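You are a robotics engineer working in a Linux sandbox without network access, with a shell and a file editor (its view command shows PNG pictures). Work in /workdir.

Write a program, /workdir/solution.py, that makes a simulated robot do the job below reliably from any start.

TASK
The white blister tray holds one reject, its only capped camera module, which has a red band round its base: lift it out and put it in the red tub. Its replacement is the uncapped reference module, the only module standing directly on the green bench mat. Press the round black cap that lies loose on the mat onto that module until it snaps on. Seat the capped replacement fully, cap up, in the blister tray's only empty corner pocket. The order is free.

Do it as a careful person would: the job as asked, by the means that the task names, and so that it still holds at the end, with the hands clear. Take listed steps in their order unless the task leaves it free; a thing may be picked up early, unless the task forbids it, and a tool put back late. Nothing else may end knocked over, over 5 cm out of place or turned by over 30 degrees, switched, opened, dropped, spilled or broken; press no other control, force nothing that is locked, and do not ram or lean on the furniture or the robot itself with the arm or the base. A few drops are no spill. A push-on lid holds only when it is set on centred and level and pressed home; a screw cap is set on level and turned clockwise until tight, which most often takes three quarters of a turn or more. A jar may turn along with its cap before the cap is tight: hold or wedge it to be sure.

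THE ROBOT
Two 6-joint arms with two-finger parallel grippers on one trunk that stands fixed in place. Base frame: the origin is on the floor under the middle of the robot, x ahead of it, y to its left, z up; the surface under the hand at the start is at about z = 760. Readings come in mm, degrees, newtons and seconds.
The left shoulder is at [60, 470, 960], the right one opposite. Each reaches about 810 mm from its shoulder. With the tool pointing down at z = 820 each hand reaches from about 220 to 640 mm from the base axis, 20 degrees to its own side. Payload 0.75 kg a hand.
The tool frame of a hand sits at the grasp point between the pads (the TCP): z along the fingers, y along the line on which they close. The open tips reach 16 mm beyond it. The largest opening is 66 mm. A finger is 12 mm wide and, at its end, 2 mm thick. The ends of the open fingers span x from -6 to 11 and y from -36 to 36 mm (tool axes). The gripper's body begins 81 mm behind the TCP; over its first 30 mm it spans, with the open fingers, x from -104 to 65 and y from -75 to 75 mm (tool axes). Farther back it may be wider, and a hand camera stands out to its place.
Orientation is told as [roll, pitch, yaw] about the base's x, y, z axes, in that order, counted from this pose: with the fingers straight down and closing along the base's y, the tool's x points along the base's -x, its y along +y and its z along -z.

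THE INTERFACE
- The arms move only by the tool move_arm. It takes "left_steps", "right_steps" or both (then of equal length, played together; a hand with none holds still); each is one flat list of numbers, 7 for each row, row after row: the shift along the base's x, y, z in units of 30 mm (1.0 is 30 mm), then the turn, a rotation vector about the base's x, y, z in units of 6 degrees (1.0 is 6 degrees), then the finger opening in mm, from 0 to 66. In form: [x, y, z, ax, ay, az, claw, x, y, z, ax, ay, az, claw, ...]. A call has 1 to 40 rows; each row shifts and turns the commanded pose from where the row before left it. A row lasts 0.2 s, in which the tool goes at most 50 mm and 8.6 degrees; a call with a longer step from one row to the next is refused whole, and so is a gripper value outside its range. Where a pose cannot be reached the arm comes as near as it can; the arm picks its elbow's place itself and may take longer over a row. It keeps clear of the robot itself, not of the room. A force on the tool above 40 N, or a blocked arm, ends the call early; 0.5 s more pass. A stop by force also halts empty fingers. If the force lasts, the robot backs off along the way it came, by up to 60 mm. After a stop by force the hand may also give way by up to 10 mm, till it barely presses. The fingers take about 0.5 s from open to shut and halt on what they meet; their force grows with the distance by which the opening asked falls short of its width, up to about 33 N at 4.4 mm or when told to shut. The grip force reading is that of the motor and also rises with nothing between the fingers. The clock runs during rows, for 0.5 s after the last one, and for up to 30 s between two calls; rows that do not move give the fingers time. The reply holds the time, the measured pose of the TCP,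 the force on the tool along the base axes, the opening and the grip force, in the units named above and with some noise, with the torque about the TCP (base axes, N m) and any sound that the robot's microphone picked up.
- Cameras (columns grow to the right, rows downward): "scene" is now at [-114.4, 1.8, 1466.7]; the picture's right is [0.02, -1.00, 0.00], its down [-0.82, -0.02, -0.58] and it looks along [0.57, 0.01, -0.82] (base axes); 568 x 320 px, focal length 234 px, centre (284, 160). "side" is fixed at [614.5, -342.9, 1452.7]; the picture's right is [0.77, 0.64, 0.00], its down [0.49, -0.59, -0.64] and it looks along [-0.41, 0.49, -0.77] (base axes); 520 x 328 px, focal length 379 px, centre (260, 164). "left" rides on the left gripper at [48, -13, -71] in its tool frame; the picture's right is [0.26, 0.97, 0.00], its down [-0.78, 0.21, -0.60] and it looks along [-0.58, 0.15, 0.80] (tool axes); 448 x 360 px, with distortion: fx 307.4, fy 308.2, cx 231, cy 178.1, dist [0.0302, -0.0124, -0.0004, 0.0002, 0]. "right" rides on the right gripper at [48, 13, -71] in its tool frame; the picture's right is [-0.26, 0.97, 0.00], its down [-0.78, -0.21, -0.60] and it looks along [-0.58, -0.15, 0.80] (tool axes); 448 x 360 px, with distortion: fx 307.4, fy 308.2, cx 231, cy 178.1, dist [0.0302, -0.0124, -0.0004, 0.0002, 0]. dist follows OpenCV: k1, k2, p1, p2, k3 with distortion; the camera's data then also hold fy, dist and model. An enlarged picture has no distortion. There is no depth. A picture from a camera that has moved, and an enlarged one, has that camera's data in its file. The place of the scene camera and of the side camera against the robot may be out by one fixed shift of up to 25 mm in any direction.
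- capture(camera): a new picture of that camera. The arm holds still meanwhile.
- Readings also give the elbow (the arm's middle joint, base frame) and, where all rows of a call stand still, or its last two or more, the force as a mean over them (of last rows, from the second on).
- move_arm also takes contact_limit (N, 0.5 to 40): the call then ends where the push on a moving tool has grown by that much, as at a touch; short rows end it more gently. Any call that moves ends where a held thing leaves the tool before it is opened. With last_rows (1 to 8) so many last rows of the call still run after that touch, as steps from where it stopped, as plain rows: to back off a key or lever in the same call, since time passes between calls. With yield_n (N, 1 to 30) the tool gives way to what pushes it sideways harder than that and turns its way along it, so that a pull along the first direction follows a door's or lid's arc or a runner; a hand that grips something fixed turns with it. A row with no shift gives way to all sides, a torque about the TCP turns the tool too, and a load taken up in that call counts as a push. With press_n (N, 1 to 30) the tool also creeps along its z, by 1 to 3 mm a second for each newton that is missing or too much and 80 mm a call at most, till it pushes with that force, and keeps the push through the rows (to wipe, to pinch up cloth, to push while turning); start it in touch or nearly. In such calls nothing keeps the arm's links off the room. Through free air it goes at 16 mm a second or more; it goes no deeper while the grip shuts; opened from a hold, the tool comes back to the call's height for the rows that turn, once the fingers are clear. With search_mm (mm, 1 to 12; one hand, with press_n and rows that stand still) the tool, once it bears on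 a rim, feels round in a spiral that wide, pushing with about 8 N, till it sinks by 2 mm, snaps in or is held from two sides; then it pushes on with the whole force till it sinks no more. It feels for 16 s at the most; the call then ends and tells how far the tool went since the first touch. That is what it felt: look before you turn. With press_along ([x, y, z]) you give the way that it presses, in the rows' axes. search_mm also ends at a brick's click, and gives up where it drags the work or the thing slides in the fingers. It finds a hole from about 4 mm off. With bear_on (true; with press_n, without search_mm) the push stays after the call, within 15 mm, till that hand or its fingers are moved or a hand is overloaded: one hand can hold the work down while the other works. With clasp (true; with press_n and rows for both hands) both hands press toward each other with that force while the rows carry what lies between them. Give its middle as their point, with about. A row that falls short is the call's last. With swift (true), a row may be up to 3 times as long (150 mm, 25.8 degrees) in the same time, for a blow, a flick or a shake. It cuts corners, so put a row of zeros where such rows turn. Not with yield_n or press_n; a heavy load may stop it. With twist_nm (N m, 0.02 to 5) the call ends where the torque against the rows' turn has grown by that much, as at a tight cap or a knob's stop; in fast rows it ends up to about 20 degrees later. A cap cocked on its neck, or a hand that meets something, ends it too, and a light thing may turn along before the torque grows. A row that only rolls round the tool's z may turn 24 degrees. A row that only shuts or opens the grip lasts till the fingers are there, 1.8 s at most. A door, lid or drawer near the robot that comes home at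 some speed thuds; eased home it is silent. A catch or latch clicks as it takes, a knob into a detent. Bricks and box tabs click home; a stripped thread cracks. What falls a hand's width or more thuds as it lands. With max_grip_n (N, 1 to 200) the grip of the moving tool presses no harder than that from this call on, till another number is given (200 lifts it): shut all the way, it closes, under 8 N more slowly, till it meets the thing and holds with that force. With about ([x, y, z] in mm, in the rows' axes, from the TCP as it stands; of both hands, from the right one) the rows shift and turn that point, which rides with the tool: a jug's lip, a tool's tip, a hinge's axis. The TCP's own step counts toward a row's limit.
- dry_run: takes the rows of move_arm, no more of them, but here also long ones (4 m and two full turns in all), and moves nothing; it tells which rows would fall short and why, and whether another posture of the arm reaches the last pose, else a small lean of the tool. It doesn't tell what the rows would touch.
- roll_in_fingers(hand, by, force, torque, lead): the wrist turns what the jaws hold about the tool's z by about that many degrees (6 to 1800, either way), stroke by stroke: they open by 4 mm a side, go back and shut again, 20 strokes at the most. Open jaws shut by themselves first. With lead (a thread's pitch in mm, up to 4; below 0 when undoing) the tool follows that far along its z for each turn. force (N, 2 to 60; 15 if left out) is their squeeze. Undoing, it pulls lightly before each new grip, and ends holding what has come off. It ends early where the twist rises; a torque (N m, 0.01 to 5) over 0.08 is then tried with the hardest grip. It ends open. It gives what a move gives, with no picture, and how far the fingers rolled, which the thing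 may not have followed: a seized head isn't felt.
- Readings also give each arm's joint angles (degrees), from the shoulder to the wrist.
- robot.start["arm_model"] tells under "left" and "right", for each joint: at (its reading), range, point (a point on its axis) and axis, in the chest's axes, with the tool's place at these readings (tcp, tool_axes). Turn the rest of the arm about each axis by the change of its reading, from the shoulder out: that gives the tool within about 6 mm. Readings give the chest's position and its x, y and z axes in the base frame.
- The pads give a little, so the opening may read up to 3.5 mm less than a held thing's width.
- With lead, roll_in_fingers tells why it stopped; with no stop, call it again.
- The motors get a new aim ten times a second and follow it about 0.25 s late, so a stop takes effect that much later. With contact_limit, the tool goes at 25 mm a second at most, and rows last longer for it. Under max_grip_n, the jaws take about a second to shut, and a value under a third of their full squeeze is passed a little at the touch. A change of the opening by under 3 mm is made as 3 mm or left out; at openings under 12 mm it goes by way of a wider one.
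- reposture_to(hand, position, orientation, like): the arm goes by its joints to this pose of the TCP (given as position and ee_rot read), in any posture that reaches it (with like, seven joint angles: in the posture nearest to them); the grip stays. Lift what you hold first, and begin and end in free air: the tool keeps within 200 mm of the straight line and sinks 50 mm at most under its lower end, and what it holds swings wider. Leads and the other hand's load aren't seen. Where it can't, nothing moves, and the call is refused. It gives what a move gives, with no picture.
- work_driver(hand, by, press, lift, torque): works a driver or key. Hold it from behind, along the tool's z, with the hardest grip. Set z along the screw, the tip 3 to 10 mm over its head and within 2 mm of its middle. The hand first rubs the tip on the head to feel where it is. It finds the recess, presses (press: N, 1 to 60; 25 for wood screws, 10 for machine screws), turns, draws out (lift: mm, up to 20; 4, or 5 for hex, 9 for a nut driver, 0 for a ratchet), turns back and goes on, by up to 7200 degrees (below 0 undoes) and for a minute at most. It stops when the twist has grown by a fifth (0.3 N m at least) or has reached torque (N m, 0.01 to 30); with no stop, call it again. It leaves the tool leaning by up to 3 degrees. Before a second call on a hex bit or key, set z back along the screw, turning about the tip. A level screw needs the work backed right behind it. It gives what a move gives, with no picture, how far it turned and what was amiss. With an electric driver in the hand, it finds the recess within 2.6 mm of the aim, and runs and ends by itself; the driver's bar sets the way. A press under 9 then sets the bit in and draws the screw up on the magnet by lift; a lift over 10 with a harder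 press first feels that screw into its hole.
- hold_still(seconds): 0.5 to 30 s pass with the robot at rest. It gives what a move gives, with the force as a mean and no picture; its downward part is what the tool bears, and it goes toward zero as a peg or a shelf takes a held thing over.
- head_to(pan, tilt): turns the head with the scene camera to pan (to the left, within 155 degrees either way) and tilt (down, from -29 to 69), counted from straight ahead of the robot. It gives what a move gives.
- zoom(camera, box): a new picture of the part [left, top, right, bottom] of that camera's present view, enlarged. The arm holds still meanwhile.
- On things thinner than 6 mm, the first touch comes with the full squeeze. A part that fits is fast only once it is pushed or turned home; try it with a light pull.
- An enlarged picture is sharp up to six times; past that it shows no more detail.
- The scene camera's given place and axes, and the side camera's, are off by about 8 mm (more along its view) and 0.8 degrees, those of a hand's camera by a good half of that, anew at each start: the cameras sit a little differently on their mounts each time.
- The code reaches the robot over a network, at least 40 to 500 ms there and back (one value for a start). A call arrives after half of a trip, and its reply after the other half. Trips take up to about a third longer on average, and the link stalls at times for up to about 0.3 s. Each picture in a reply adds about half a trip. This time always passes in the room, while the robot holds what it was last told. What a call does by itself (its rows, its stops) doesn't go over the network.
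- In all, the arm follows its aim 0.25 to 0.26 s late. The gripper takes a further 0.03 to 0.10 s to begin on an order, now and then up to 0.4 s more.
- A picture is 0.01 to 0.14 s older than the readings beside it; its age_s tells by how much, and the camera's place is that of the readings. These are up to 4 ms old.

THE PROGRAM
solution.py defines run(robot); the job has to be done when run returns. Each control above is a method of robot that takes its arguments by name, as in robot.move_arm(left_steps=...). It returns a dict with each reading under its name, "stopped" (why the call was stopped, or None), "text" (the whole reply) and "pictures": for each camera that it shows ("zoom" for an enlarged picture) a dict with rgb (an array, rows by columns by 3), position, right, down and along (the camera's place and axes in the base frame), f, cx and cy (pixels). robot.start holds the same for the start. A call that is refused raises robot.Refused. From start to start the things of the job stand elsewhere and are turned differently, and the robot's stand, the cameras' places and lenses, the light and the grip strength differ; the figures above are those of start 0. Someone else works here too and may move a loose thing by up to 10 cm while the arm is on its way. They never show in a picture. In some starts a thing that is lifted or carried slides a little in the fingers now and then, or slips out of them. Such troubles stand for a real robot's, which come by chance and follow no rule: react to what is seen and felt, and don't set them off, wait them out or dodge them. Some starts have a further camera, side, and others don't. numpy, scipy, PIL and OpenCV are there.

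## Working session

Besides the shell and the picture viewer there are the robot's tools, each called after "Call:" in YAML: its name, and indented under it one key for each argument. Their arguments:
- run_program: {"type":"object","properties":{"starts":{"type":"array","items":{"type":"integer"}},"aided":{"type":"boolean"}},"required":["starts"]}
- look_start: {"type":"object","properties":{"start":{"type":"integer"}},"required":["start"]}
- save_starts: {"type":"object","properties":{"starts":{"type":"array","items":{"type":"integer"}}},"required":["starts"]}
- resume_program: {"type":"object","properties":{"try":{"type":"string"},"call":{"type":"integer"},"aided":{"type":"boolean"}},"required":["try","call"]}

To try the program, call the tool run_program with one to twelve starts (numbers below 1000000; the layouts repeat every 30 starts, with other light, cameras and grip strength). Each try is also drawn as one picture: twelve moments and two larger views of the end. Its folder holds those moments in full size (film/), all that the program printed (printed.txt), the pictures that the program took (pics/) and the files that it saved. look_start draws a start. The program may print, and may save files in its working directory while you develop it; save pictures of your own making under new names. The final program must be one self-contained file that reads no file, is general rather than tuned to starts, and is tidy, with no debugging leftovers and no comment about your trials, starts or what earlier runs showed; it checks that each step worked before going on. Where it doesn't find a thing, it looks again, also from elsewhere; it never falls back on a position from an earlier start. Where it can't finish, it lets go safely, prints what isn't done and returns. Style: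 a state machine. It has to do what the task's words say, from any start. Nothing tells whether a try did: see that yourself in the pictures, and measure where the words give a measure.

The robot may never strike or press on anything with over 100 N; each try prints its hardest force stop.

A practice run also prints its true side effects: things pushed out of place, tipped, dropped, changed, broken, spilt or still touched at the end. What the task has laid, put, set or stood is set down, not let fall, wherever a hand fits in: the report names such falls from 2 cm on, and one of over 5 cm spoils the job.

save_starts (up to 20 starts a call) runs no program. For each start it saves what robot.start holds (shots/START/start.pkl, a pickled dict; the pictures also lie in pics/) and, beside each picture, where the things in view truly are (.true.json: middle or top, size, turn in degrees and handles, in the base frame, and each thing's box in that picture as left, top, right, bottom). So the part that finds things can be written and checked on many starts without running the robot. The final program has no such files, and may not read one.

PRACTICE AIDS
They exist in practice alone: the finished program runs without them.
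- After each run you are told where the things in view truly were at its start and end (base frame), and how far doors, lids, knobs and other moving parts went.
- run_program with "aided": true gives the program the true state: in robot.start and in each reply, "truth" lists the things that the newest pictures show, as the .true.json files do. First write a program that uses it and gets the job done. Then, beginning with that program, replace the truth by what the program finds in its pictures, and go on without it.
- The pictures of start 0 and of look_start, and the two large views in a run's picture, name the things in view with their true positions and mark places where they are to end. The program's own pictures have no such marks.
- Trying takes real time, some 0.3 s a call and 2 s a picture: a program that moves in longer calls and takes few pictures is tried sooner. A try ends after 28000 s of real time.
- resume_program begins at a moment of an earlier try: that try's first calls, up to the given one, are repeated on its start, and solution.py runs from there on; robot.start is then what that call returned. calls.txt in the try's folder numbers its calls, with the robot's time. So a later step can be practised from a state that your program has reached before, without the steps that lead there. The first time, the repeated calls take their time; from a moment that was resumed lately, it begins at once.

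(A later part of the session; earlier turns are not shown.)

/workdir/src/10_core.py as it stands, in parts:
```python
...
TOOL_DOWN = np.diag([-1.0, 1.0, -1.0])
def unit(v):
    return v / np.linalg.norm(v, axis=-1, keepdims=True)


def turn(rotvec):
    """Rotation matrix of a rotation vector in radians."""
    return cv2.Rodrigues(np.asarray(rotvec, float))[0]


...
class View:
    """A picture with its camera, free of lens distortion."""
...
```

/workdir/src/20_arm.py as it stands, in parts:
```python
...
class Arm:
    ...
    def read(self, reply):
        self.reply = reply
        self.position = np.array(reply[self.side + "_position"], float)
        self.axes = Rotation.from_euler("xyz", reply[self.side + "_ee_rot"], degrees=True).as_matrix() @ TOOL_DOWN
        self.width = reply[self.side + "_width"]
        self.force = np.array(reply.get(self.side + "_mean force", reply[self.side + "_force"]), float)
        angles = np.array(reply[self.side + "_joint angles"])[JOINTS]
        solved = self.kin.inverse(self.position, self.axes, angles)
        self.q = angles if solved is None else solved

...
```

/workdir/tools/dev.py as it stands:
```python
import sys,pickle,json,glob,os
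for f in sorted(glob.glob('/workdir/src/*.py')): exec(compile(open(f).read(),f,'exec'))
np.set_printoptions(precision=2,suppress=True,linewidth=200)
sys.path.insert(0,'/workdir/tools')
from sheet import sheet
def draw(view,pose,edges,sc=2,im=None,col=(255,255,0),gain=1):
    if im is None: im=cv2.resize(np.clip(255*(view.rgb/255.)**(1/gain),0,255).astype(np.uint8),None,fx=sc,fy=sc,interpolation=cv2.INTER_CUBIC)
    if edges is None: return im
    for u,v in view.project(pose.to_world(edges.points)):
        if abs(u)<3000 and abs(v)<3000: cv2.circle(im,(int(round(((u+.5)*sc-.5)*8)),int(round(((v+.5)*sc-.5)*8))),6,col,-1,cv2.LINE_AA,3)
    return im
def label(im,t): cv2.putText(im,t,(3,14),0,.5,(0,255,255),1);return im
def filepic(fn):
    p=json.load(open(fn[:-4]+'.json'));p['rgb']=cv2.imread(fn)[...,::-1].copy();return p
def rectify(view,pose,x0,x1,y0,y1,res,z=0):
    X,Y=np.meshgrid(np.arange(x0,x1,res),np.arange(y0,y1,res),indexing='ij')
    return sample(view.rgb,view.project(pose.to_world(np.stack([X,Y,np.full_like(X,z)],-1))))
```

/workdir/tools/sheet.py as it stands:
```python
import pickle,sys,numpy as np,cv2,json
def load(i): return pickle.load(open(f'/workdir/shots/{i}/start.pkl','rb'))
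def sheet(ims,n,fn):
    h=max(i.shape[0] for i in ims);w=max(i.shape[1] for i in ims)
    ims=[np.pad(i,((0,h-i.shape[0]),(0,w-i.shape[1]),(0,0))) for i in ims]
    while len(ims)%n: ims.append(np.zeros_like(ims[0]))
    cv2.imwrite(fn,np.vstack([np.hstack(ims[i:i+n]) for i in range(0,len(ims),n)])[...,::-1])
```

View /workdir/tmp/a.png

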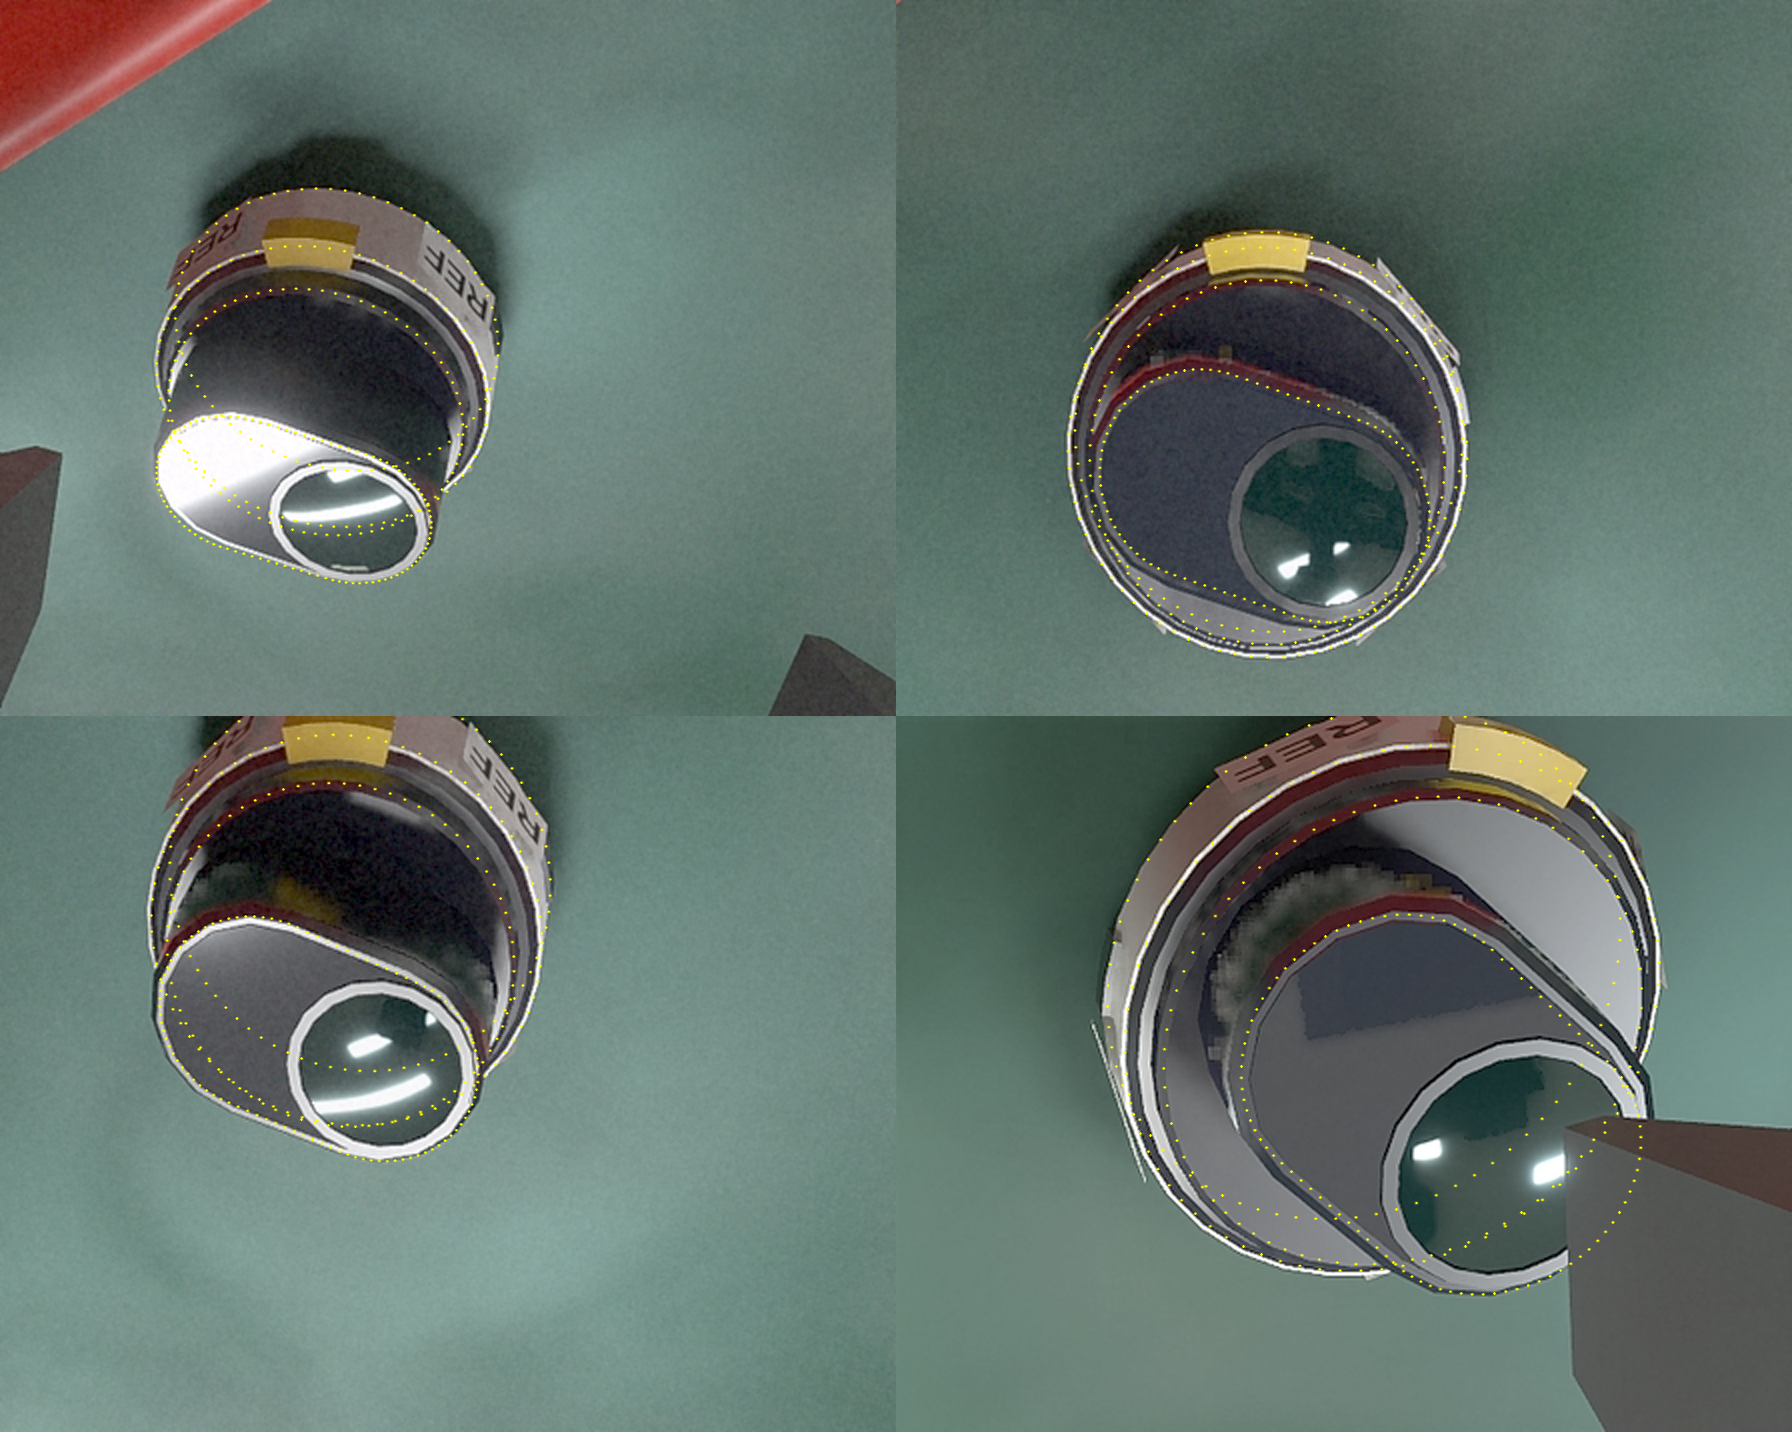

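```bash
cd /workdir; cat > tmp/h5.py <<'E'
exec(open('tools/dev.py').read())
m,T,D=pickle.load(open('runs/005_start0/data.pkl','rb'))
ims=[label(draw(View(D[i]['pic']),None,None,1.5,gain=2.0),str(i)) for i in (44,45,46,47,48,49,50,51,53)]
for i in (44,47,50,52): print(D[i]['r']['left_width'])
sheet(ims,3,'tmp/a.png')
E
python3 tmp/h5.py
```

```text
Traceback (most recent call last):
  File "/workdir/tmp/h5.py", line 4, in <module>
    for i in (44,47,50,52): print(D[i]['r']['left_width'])
                                  ~~~~~~~~~^^^^^^^^^^^^^^
KeyError: 'left_width'
```

View /workdir/tmp/a.png

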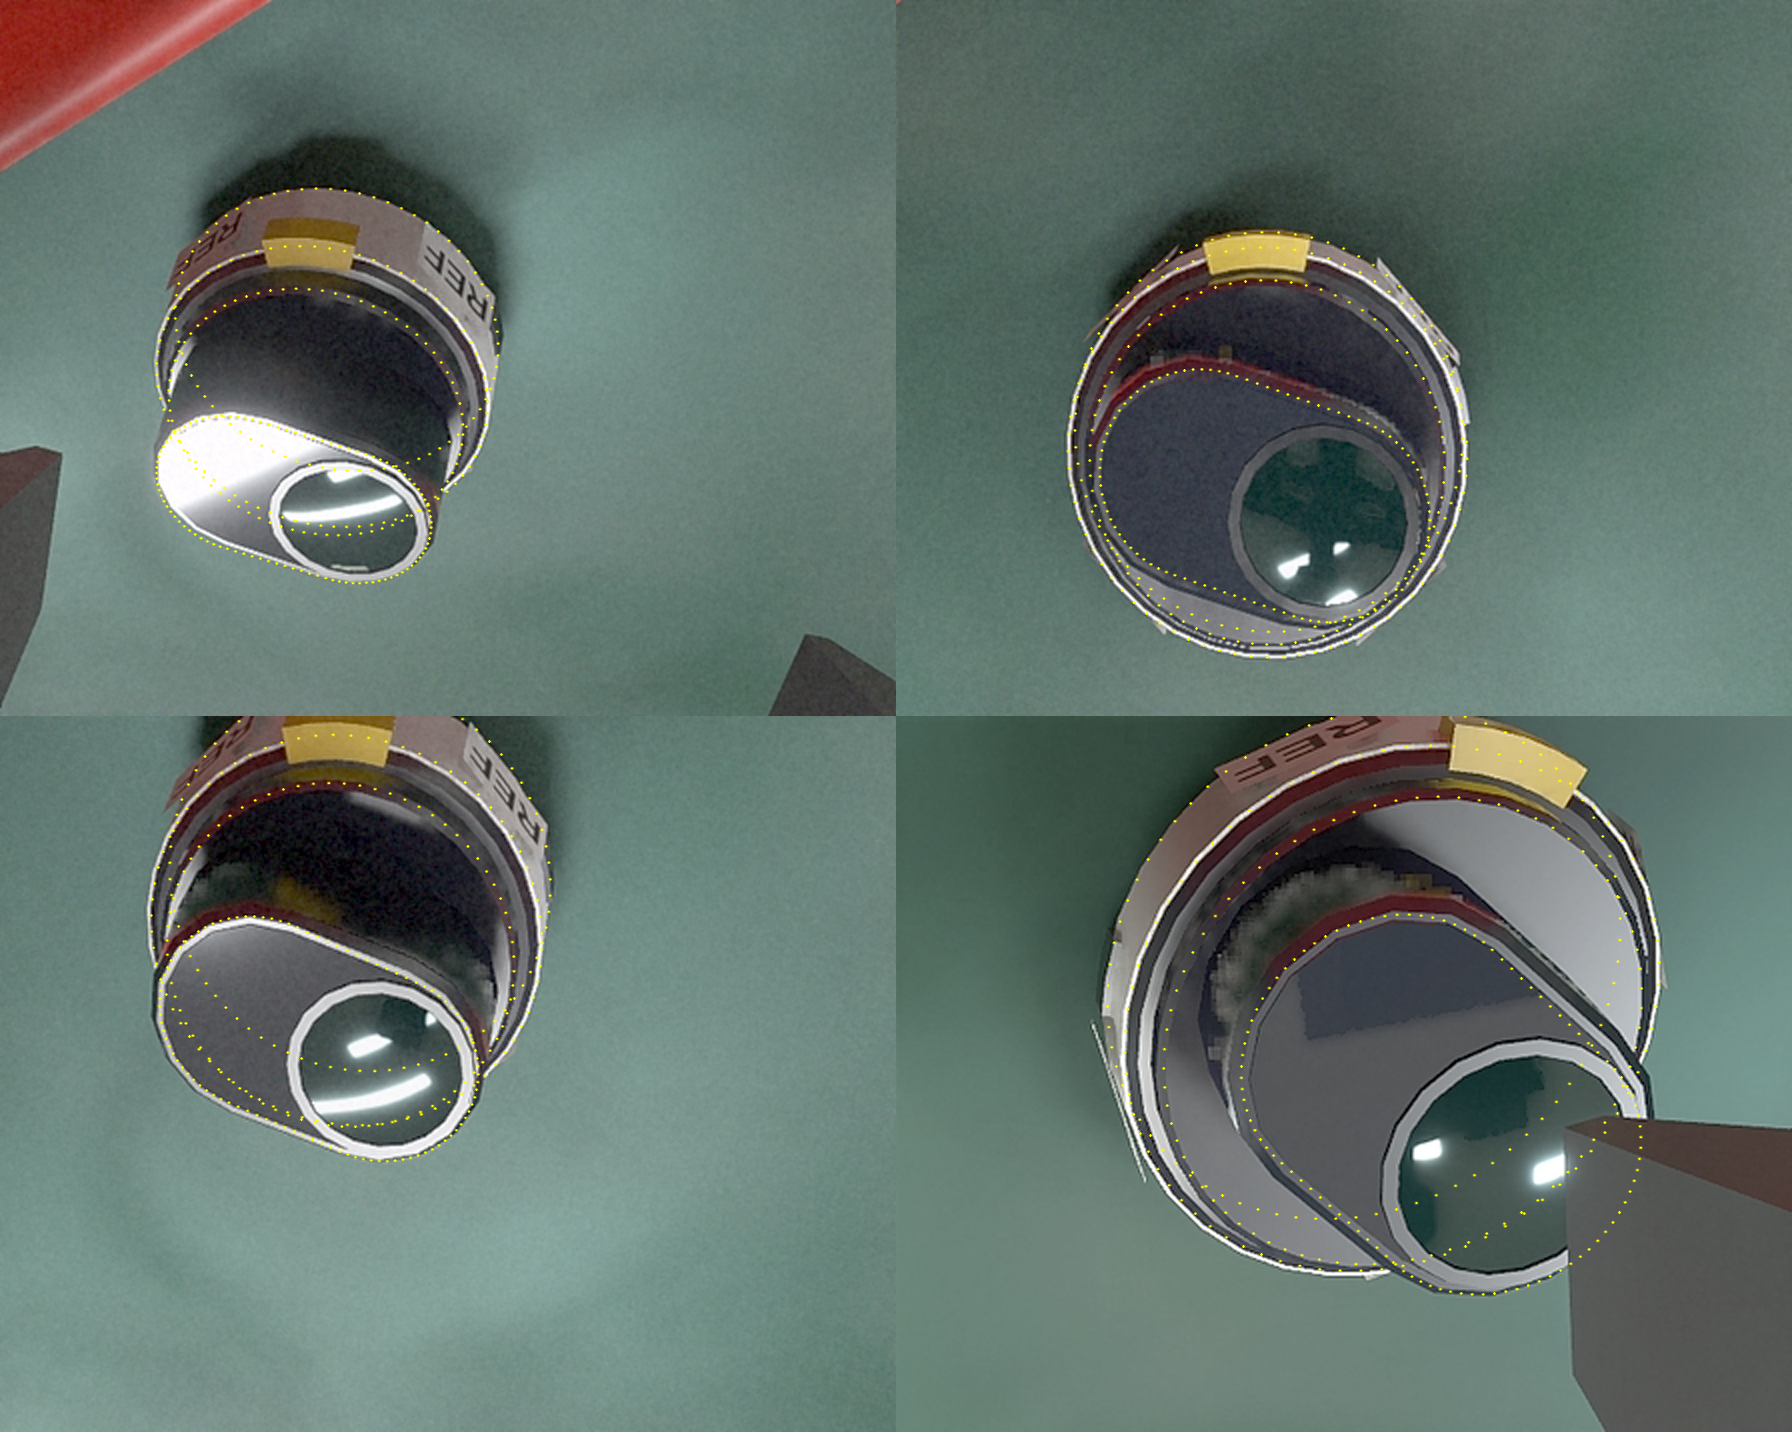

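```bash
cd /workdir; cat > tmp/h5.py <<'E'
exec(open('tools/dev.py').read())
m,T,D=pickle.load(open('runs/005_start0/data.pkl','rb'))
ims=[label(draw(View(D[i]['pic']),None,None,1.5,gain=2.0),str(i)) for i in (44,45,46,47,48,49,50,51,53)]
print({k:(v if k!='truth' else '..') for k,v in D[44]['r'].items()}); print({k:v for k,v in D[44]['pic'].items() if k!='rgb'})
sheet(ims,3,'tmp/a.png')
E
python3 tmp/h5.py; tail -30 runs/005_start0/calls.txt | cut -c1-250
```

```text
{'stopped': None, 'text': 'taken', 'taken': '', 'truth': '..'}
{'position': array([404. , 113.9, 952.6]), 'right': array([-0.25,  0.97, -0.07]), 'down': array([0.55, 0.2 , 0.81]), 'along': array([ 0.8 ,  0.16, -0.58]), 'f': 307.4, 'cx': 231.0, 'cy': 178.1, 'fy': 308.2, 'dist': array([ 0.03, -0.01, -0.  ,  0.  ,  0.  ]), 'model': 'radial', 'age_s': 0.031}
101 137.0 s move_arm
102 138.3 s move_arm
103 138.6 s capture
104 139.2 s zoom
105 140.8 s move_arm
106 142.1 s move_arm
107 143.5 s move_arm
108 143.9 s capture
109 144.5 s zoom
110 146.4 s move_arm
111 148.8 s move_arm
112 152.9 s move_arm
113 154.2 s move_arm
114 155.6 s move_arm
115 156.0 s capture
116 156.6 s zoom
117 157.1 s zoom
118 158.8 s move_arm
119 159.2 s capture
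120 159.7 s zoom
121 160.2 s zoom
122 162.0 s move_arm
123 162.4 s capture
124 163.0 s zoom
125 164.8 s move_arm
126 165.2 s capture
127 165.8 s zoom
128 167.9 s move_arm
129 172.8 s move_arm
130 174.1 s move_arm
```

View /workdir/tmp/a.png

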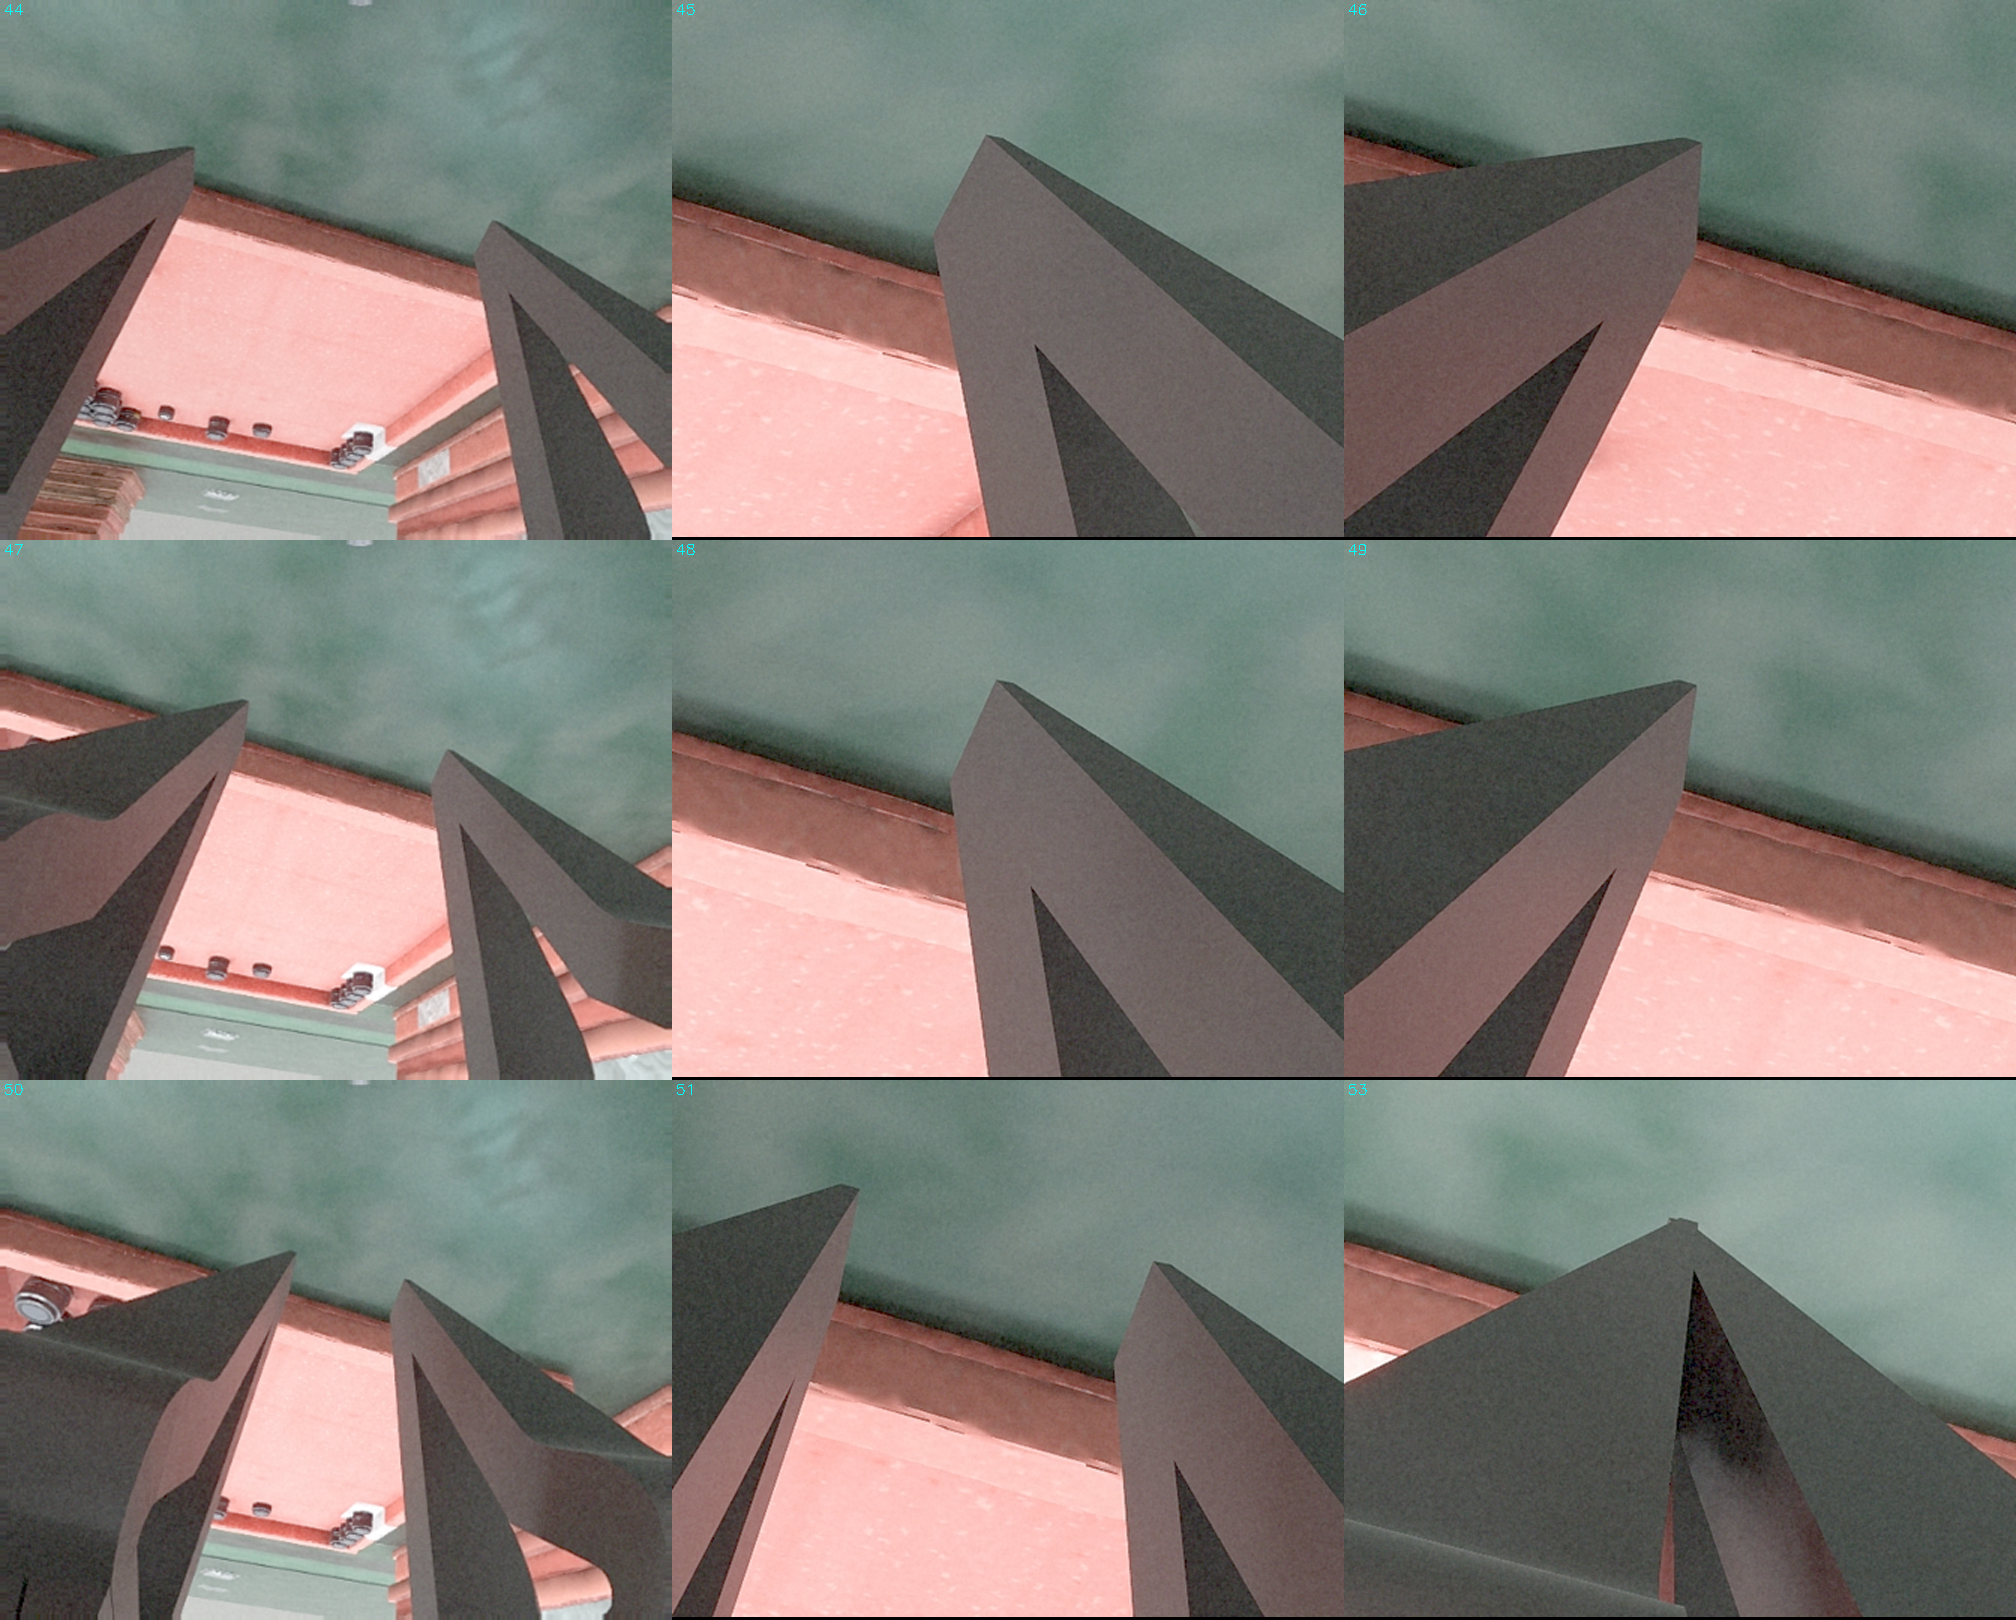

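```bash
cd /workdir; cat > tmp/h6.py <<'E'
exec(open('tools/dev.py').read())
from scipy.optimize import least_squares
from sheet import load
m,T,D=pickle.load(open('runs/005_start0/data.pkl','rb'))
def mount(s,side):
    v=View(s['pictures'][side]);R=Rotation.from_euler("xyz",s[side+"_ee_rot"],degrees=True).as_matrix()@TOOL_DOWN
    return R.T@(v.position-s[side+'_position']),v.axes@R
for side in ('left','right'):
    M=[mount(load(i),side) for i in range(20)];print(side,np.mean([a for a,b in M],0),np.std([a for a,b in M],0),np.mean([b for a,b in M],0).round(4).tolist(),np.std([b for a,b in M],0).max())
M=[mount(load(i),'left') for i in range(20)];c0=np.mean([a for a,b in M],0);A0=np.mean([b for a,b in M],0)
obs=[(45,1,66,[(987,135),(1003,138),(934,240),(1035,345)],[(1343,339),(991,536),(1343,445)]),
(46,-1,66,[(1702,143),(1686,138),(1696,256),(1604,320)],[(1345,185),(1551,536),(1345,331)]),
(48,1,44,[(997,680),(1014,684),(951,779),(1031,886)],[(1343,891),(989,1076),(1343,1038)]),
(49,-1,44,[(1697,685),(1680,680),(1682,801),(1616,868)],[(1345,751),(1565,1076),(1345,993)]),
(51,-1,24,[(860,1189),(843,1184),(838,1302),(794,1378)],[(673,1236),(731,1616),(673,1491)]),
(51,1,24,[(1155,1261),(1172,1265),(1114,1363),(1175,1461)],[(1343,1380),(1130,1616),(1343,1502)])]
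def loc(i,p):
    k=[44,45,46,47,48,49,50,51,53].index(i);p=(np.array(p,float)-[k%3*672,k//3*540]+.5)/1.5-.5;q=D[i]['pic'];return (p-[q['cx'],q['cy']])/q['f'],q['f']
def res(x):
    c=c0+x[:3];A=A0@turn(x[3:6]);g,hx,dz,t,ax,az,oy,nx,fx,ox=x[6:];o=[]
    for i,s,w,P,L in obs:
        y=s*(w/2+g);X=np.array([[hx,y,16+dz],[hx,y+s*t,16+dz],[-hx,y,16-dz],[ax,y,az]])
        pr=lambda X:(lambda l:l[...,:2]/l[...,2:])((X-c)@A.T)
        p,f=loc(i,P);o+=list(((pr(X)-p)*f).ravel());l,f=loc(i,L)
        for q,a,d in zip(l,X[[1,2,0]],([nx,s*oy,-1],[fx,0,-1],[nx,0,-1])):
            u,v=pr(a),pr(a+20*np.array(d));tt=unit(v-u);o.append(f*(tt[0]*(q-u)[1]-tt[1]*(q-u)[0]))
    return np.r_[o,x[3:6]/.008*.5,ox]
s=least_squares(res,np.r_[np.zeros(6),0,6,0,1.3,0,3,.2,.2,-.1,0]);print(s.x[:3],np.degrees(s.x[3:6]),dict(zip('g,hx,dz,t,ax,az,oy,nx,fx,ox'.split(','),s.x[6:].round(3))),np.std(s.fun))
E
python3 tmp/h6.py
```

```text
left [ 48.32 -12.68 -70.94] [0.82 0.79 0.11] [[0.2559, 0.9667, -0.0003], [-0.7758, 0.2051, -0.5967], [-0.5768, 0.153, 0.8025]] 0.0011601353481281833
right [ 48.17  12.89 -70.63] [0.79 0.66 0.36] [[-0.2562, 0.9666, -0.0004], [-0.7755, -0.2058, -0.5968], [-0.577, -0.1526, 0.8024]] 0.0010542559211107012
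[  3.87   4.13 -10.08] [-2.16  0.   -1.23] {'g': np.float64(1.806), 'hx': np.float64(5.774), 'dz': np.float64(-0.534), 't': np.float64(1.042), 'ax': np.float64(2.043), 'az': np.float64(-7.965), 'oy': np.float64(0.264), 'nx': np.float64(0.267), 'fx': np.float64(-0.107), 'ox': np.float64(0.0)} 3.901094263094335
```

```bash
cd /workdir; python3 - <<'E'
s=open('tmp/h6.py').read()
s=s.replace("c0=np.mean([a for a,b in M],0)","c0=M[0][0]")
s=s.replace("g,hx,dz,t,ax,az,oy,nx,fx,ox=x[6:];","g,hx,dz,t,ax,az,oy,nx,fx,ox=x[6:16];W={66:(66,0,0,0),44:(44+x[16],x[17],x[20],x[22]),24:(24+x[18],x[19],x[21],x[23])};")
s=s.replace("y=s*(w/2+g);X=np.array([[hx,y,16+dz],[hx,y+s*t,16+dz],[-hx,y,16-dz],[ax,y,az]])","w,zz,xx,yy=W[w];y=s*(w/2+0*g)+yy;X=np.array([[hx,y,16+dz],[hx,y+s*t,16+dz],[-hx,y,16-dz],[ax,y,az]])+[0,0,zz]")
s=s.replace("-.1,0]);","-.1,0,np.zeros(8)]);print(s.x[16:],s.fun.round(1));")
open('tmp/h7.py','w').write(s)
E
python3 tmp/h7.py; grep -n "width" -r runs/005_start0/*.txt | head
```

```text
left [ 48.32 -12.68 -70.94] [0.82 0.79 0.11] [[0.2559, 0.9667, -0.0003], [-0.7758, 0.2051, -0.5967], [-0.5768, 0.153, 0.8025]] 0.0011601353481281833
right [ 48.17  12.89 -70.63] [0.79 0.66 0.36] [[-0.2562, 0.9666, -0.0004], [-0.7755, -0.2058, -0.5968], [-0.577, -0.1526, 0.8024]] 0.0010542559211107012
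[ 0.98  0.57  2.24  0.96  1.71 -0.    0.3   0.29] [ -0.7  -0.   -3.2  -0.1  -3.4  -0.5   1.3   3.6   0.3   1.6   3.6   1.9   3.7   4.    5.    4.4   3.6  -0.8   2.7   1.9  -0.8  -9.9   3.2  -1.1   0.1  -1.9   1.5   3.1  -0.7  -0.   -0.1  -0.6  -2.7
  -2.1   0.4   0.9   1.8   0.3  -2.5   1.8  -0.7   0.4   3.   -2.4  -9.3  -3.1  -6.5  -1.8  -7.8  -3.8  -1.2  -3.   -2.6   3.7  10.4   6.6  -0.9   3.3  -1.7   7.3   0.6  -2.1  -2.9  -0.5   0.5 -10.3
  -2.4   0.4  -1.5  -0. ]
[ 1.66  6.28 -4.33] [-2.24  0.36 -1.36] {'g': np.float64(38.507), 'hx': np.float64(5.47), 'dz': np.float64(-0.45), 't': np.float64(1.018), 'ax': np.float64(2.091), 'az': np.float64(-6.751), 'oy': np.float64(0.262), 'nx': np.float64(0.276), 'fx': np.float64(-0.098), 'ox': np.float64(-0.0)} 3.615126353181273
```

```bash
cd /workdir; cat > tmp/h8.py <<'E'
exec(open('tmp/h7.py').read().split('def res')[0])
for k,n in enumerate(['B','A','C','apex']):
    for i,s,w,P,L in sorted(obs,key=lambda o:o[1]*o[2]):
        p,f=loc(i,P[k]);r=np.r_[p,1]@A0
        z=16 if k<3 else 0
        print(n,s*w/2,(c0+r*(z-c0[2])/r[2]).round(2))
for i in (45,46,48,49,51): print({k:v for k,v in D[i]['pic'].items() if k!='rgb'})
print(open('runs/005_start0/pics/'+sorted(os.listdir('runs/005_start0/pics'))[-2]).read())
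E
python3 tmp/h8.py
```

```text
left [ 48.32 -12.68 -70.94] [0.82 0.79 0.11] [[0.2559, 0.9667, -0.0003], [-0.7758, 0.2051, -0.5967], [-0.5768, 0.153, 0.8025]] 0.0011601353481281833
right [ 48.17  12.89 -70.63] [0.79 0.66 0.36] [[-0.2562, 0.9666, -0.0004], [-0.7755, -0.2058, -0.5968], [-0.577, -0.1526, 0.8024]] 0.0010542559211107012
B -33.0 [  6.69 -33.74  16.  ]
B -22.0 [  6.72 -23.04  16.  ]
B -12.0 [  6.72 -13.34  16.  ]
B 12.0 [ 6.64  9.87 16.  ]
B 22.0 [ 6.58 19.48 16.  ]
B 33.0 [ 6.61 30.12 16.  ]
A -33.0 [  6.78 -34.93  16.  ]
A -22.0 [  6.79 -24.34  16.  ]
A -12.0 [  6.79 -14.64  16.  ]
A 12.0 [ 6.65 11.26 16.  ]
A 22.0 [ 6.59 20.86 16.  ]
A 33.0 [ 6.68 31.41 16.  ]
C -33.0 [ -3.12 -33.57  16.  ]
C -22.0 [ -3.52 -22.88  16.  ]
C -12.0 [ -3.21 -13.15  16.  ]
C 12.0 [-3.08  9.71 16.  ]
C 22.0 [-2.78 19.36 16.  ]
C 33.0 [-3.44 30.29 16.  ]
apex -33.0 [ -0.17 -35.73   0.  ]
apex -22.0 [ -0.28 -24.93   0.  ]
apex -12.0 [ -0.24 -15.09   0.  ]
apex 12.0 [-0.31 12.06  0.  ]
apex 22.0 [-0.29 21.81  0.  ]
apex 33.0 [-0.36 32.65  0.  ]
{'position': array([404. , 114. , 952.7]), 'right': array([-0.25,  0.97, -0.07]), 'down': array([0.55, 0.2 , 0.81]), 'along': array([ 0.8 ,  0.16, -0.58]), 'f': 885.1, 'cx': -70.1, 'cy': 180.9, 'age_s': 0.046}
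{'position': array([403.9, 114. , 952.7]), 'right': array([-0.25,  0.97, -0.07]), 'down': array([0.55, 0.2 , 0.81]), 'along': array([ 0.8 ,  0.16, -0.58]), 'f': 798.2, 'cx': 500.5, 'cy': 301.7, 'age_s': 0.038}
{'position': array([403.7, 114.8, 952.5]), 'right': array([-0.25,  0.97, -0.08]), 'down': array([0.55, 0.2 , 0.81]), 'along': array([ 0.8 ,  0.16, -0.58]), 'f': 871.4, 'cx': 26.9, 'cy': 203.3, 'age_s': 0.051}
{'position': array([403.7, 114.9, 952.6]), 'right': array([-0.25,  0.97, -0.08]), 'down': array([0.55, 0.2 , 0.81]), 'along': array([ 0.8 ,  0.16, -0.58]), 'f': 815.0, 'cx': 406.9, 'cy': 284.6, 'age_s': 0.053}
{'position': array([403.8, 115.1, 953. ]), 'right': array([-0.25,  0.97, -0.08]), 'down': array([0.55, 0.21, 0.81]), 'along': array([ 0.8 ,  0.16, -0.58]), 'f': 841.7, 'cx': 215.8, 'cy': 245.9, 'age_s': 0.043}
{"position": [404.0, 115.0, 952.9], "right": [-0.2485, 0.9653, -0.0806], "down": [0.5438, 0.2079, 0.8131], "along": [0.8016, 0.1582, -0.5765], "f": 838.9, "cx": 217.2, "cy": 241.7, "age_s": 0.037}
```

```bash
cd /workdir; cat > tmp/h9.py <<'E'
exec(open('tmp/h7.py').read().split('def res')[0])
def res(x):
    c=c0+x[:3];A=A0@turn(x[3:6]);hx,dz,t,ax,ay,az,oy,nx,fx,iy,cy=x[6:];o=[]
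    for i,s,w,P,L in obs:
        y=s*(w/2);X=np.array([[hx,y,16+dz],[hx,y+s*t,16+dz],[-hx,y+s*cy,16-dz],[ax,y+s*ay,az]])
        pr=lambda X:(lambda l:l[...,:2]/l[...,2:])((X-c)@A.T)
        p,f=loc(i,P);o+=list(((pr(X)-p)*f).ravel());l,f=loc(i,L)
        for q,a,d in zip(l,X[[1,2,0]],([nx,s*oy,-1],[fx,s*iy,-1],[nx,s*iy,-1])):
            u,v=pr(a),pr(a+20*np.array(d));tt=unit(v-u);o.append(f*(tt[0]*(q-u)[1]-tt[1]*(q-u)[0]))
    return np.r_[o,x[3:6]/.008*.5,dz*10,cy*10]
s=least_squares(res,np.r_[np.zeros(6),6,0,1.3,0,1.8,0,.3,.2,-.1,.1,0]);print(s.x[:3],np.degrees(s.x[3:6]),dict(zip('hx,dz,t,ax,ay,az,oy,nx,fx,iy,cy'.split(','),s.x[6:].round(3).tolist())),np.std(s.fun))
E
python3 tmp/h9.py
```

```text
left [ 48.32 -12.68 -70.94] [0.82 0.79 0.11] [[0.2559, 0.9667, -0.0003], [-0.7758, 0.2051, -0.5967], [-0.5768, 0.153, 0.8025]] 0.0011601353481281833
right [ 48.17  12.89 -70.63] [0.79 0.66 0.36] [[-0.2562, 0.9666, -0.0004], [-0.7755, -0.2058, -0.5968], [-0.577, -0.1526, 0.8024]] 0.0010542559211107012
[-0.69  1.55 -3.27] [-0.12 -0.34 -0.04] {'hx': 5.077, 'dz': 0.034, 't': 1.367, 'ax': -1.372, 'ay': 1.771, 'az': -1.747, 'oy': 0.443, 'nx': 0.189, 'fx': -0.351, 'iy': 0.096, 'cy': -0.114} 0.7617946965623505
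```

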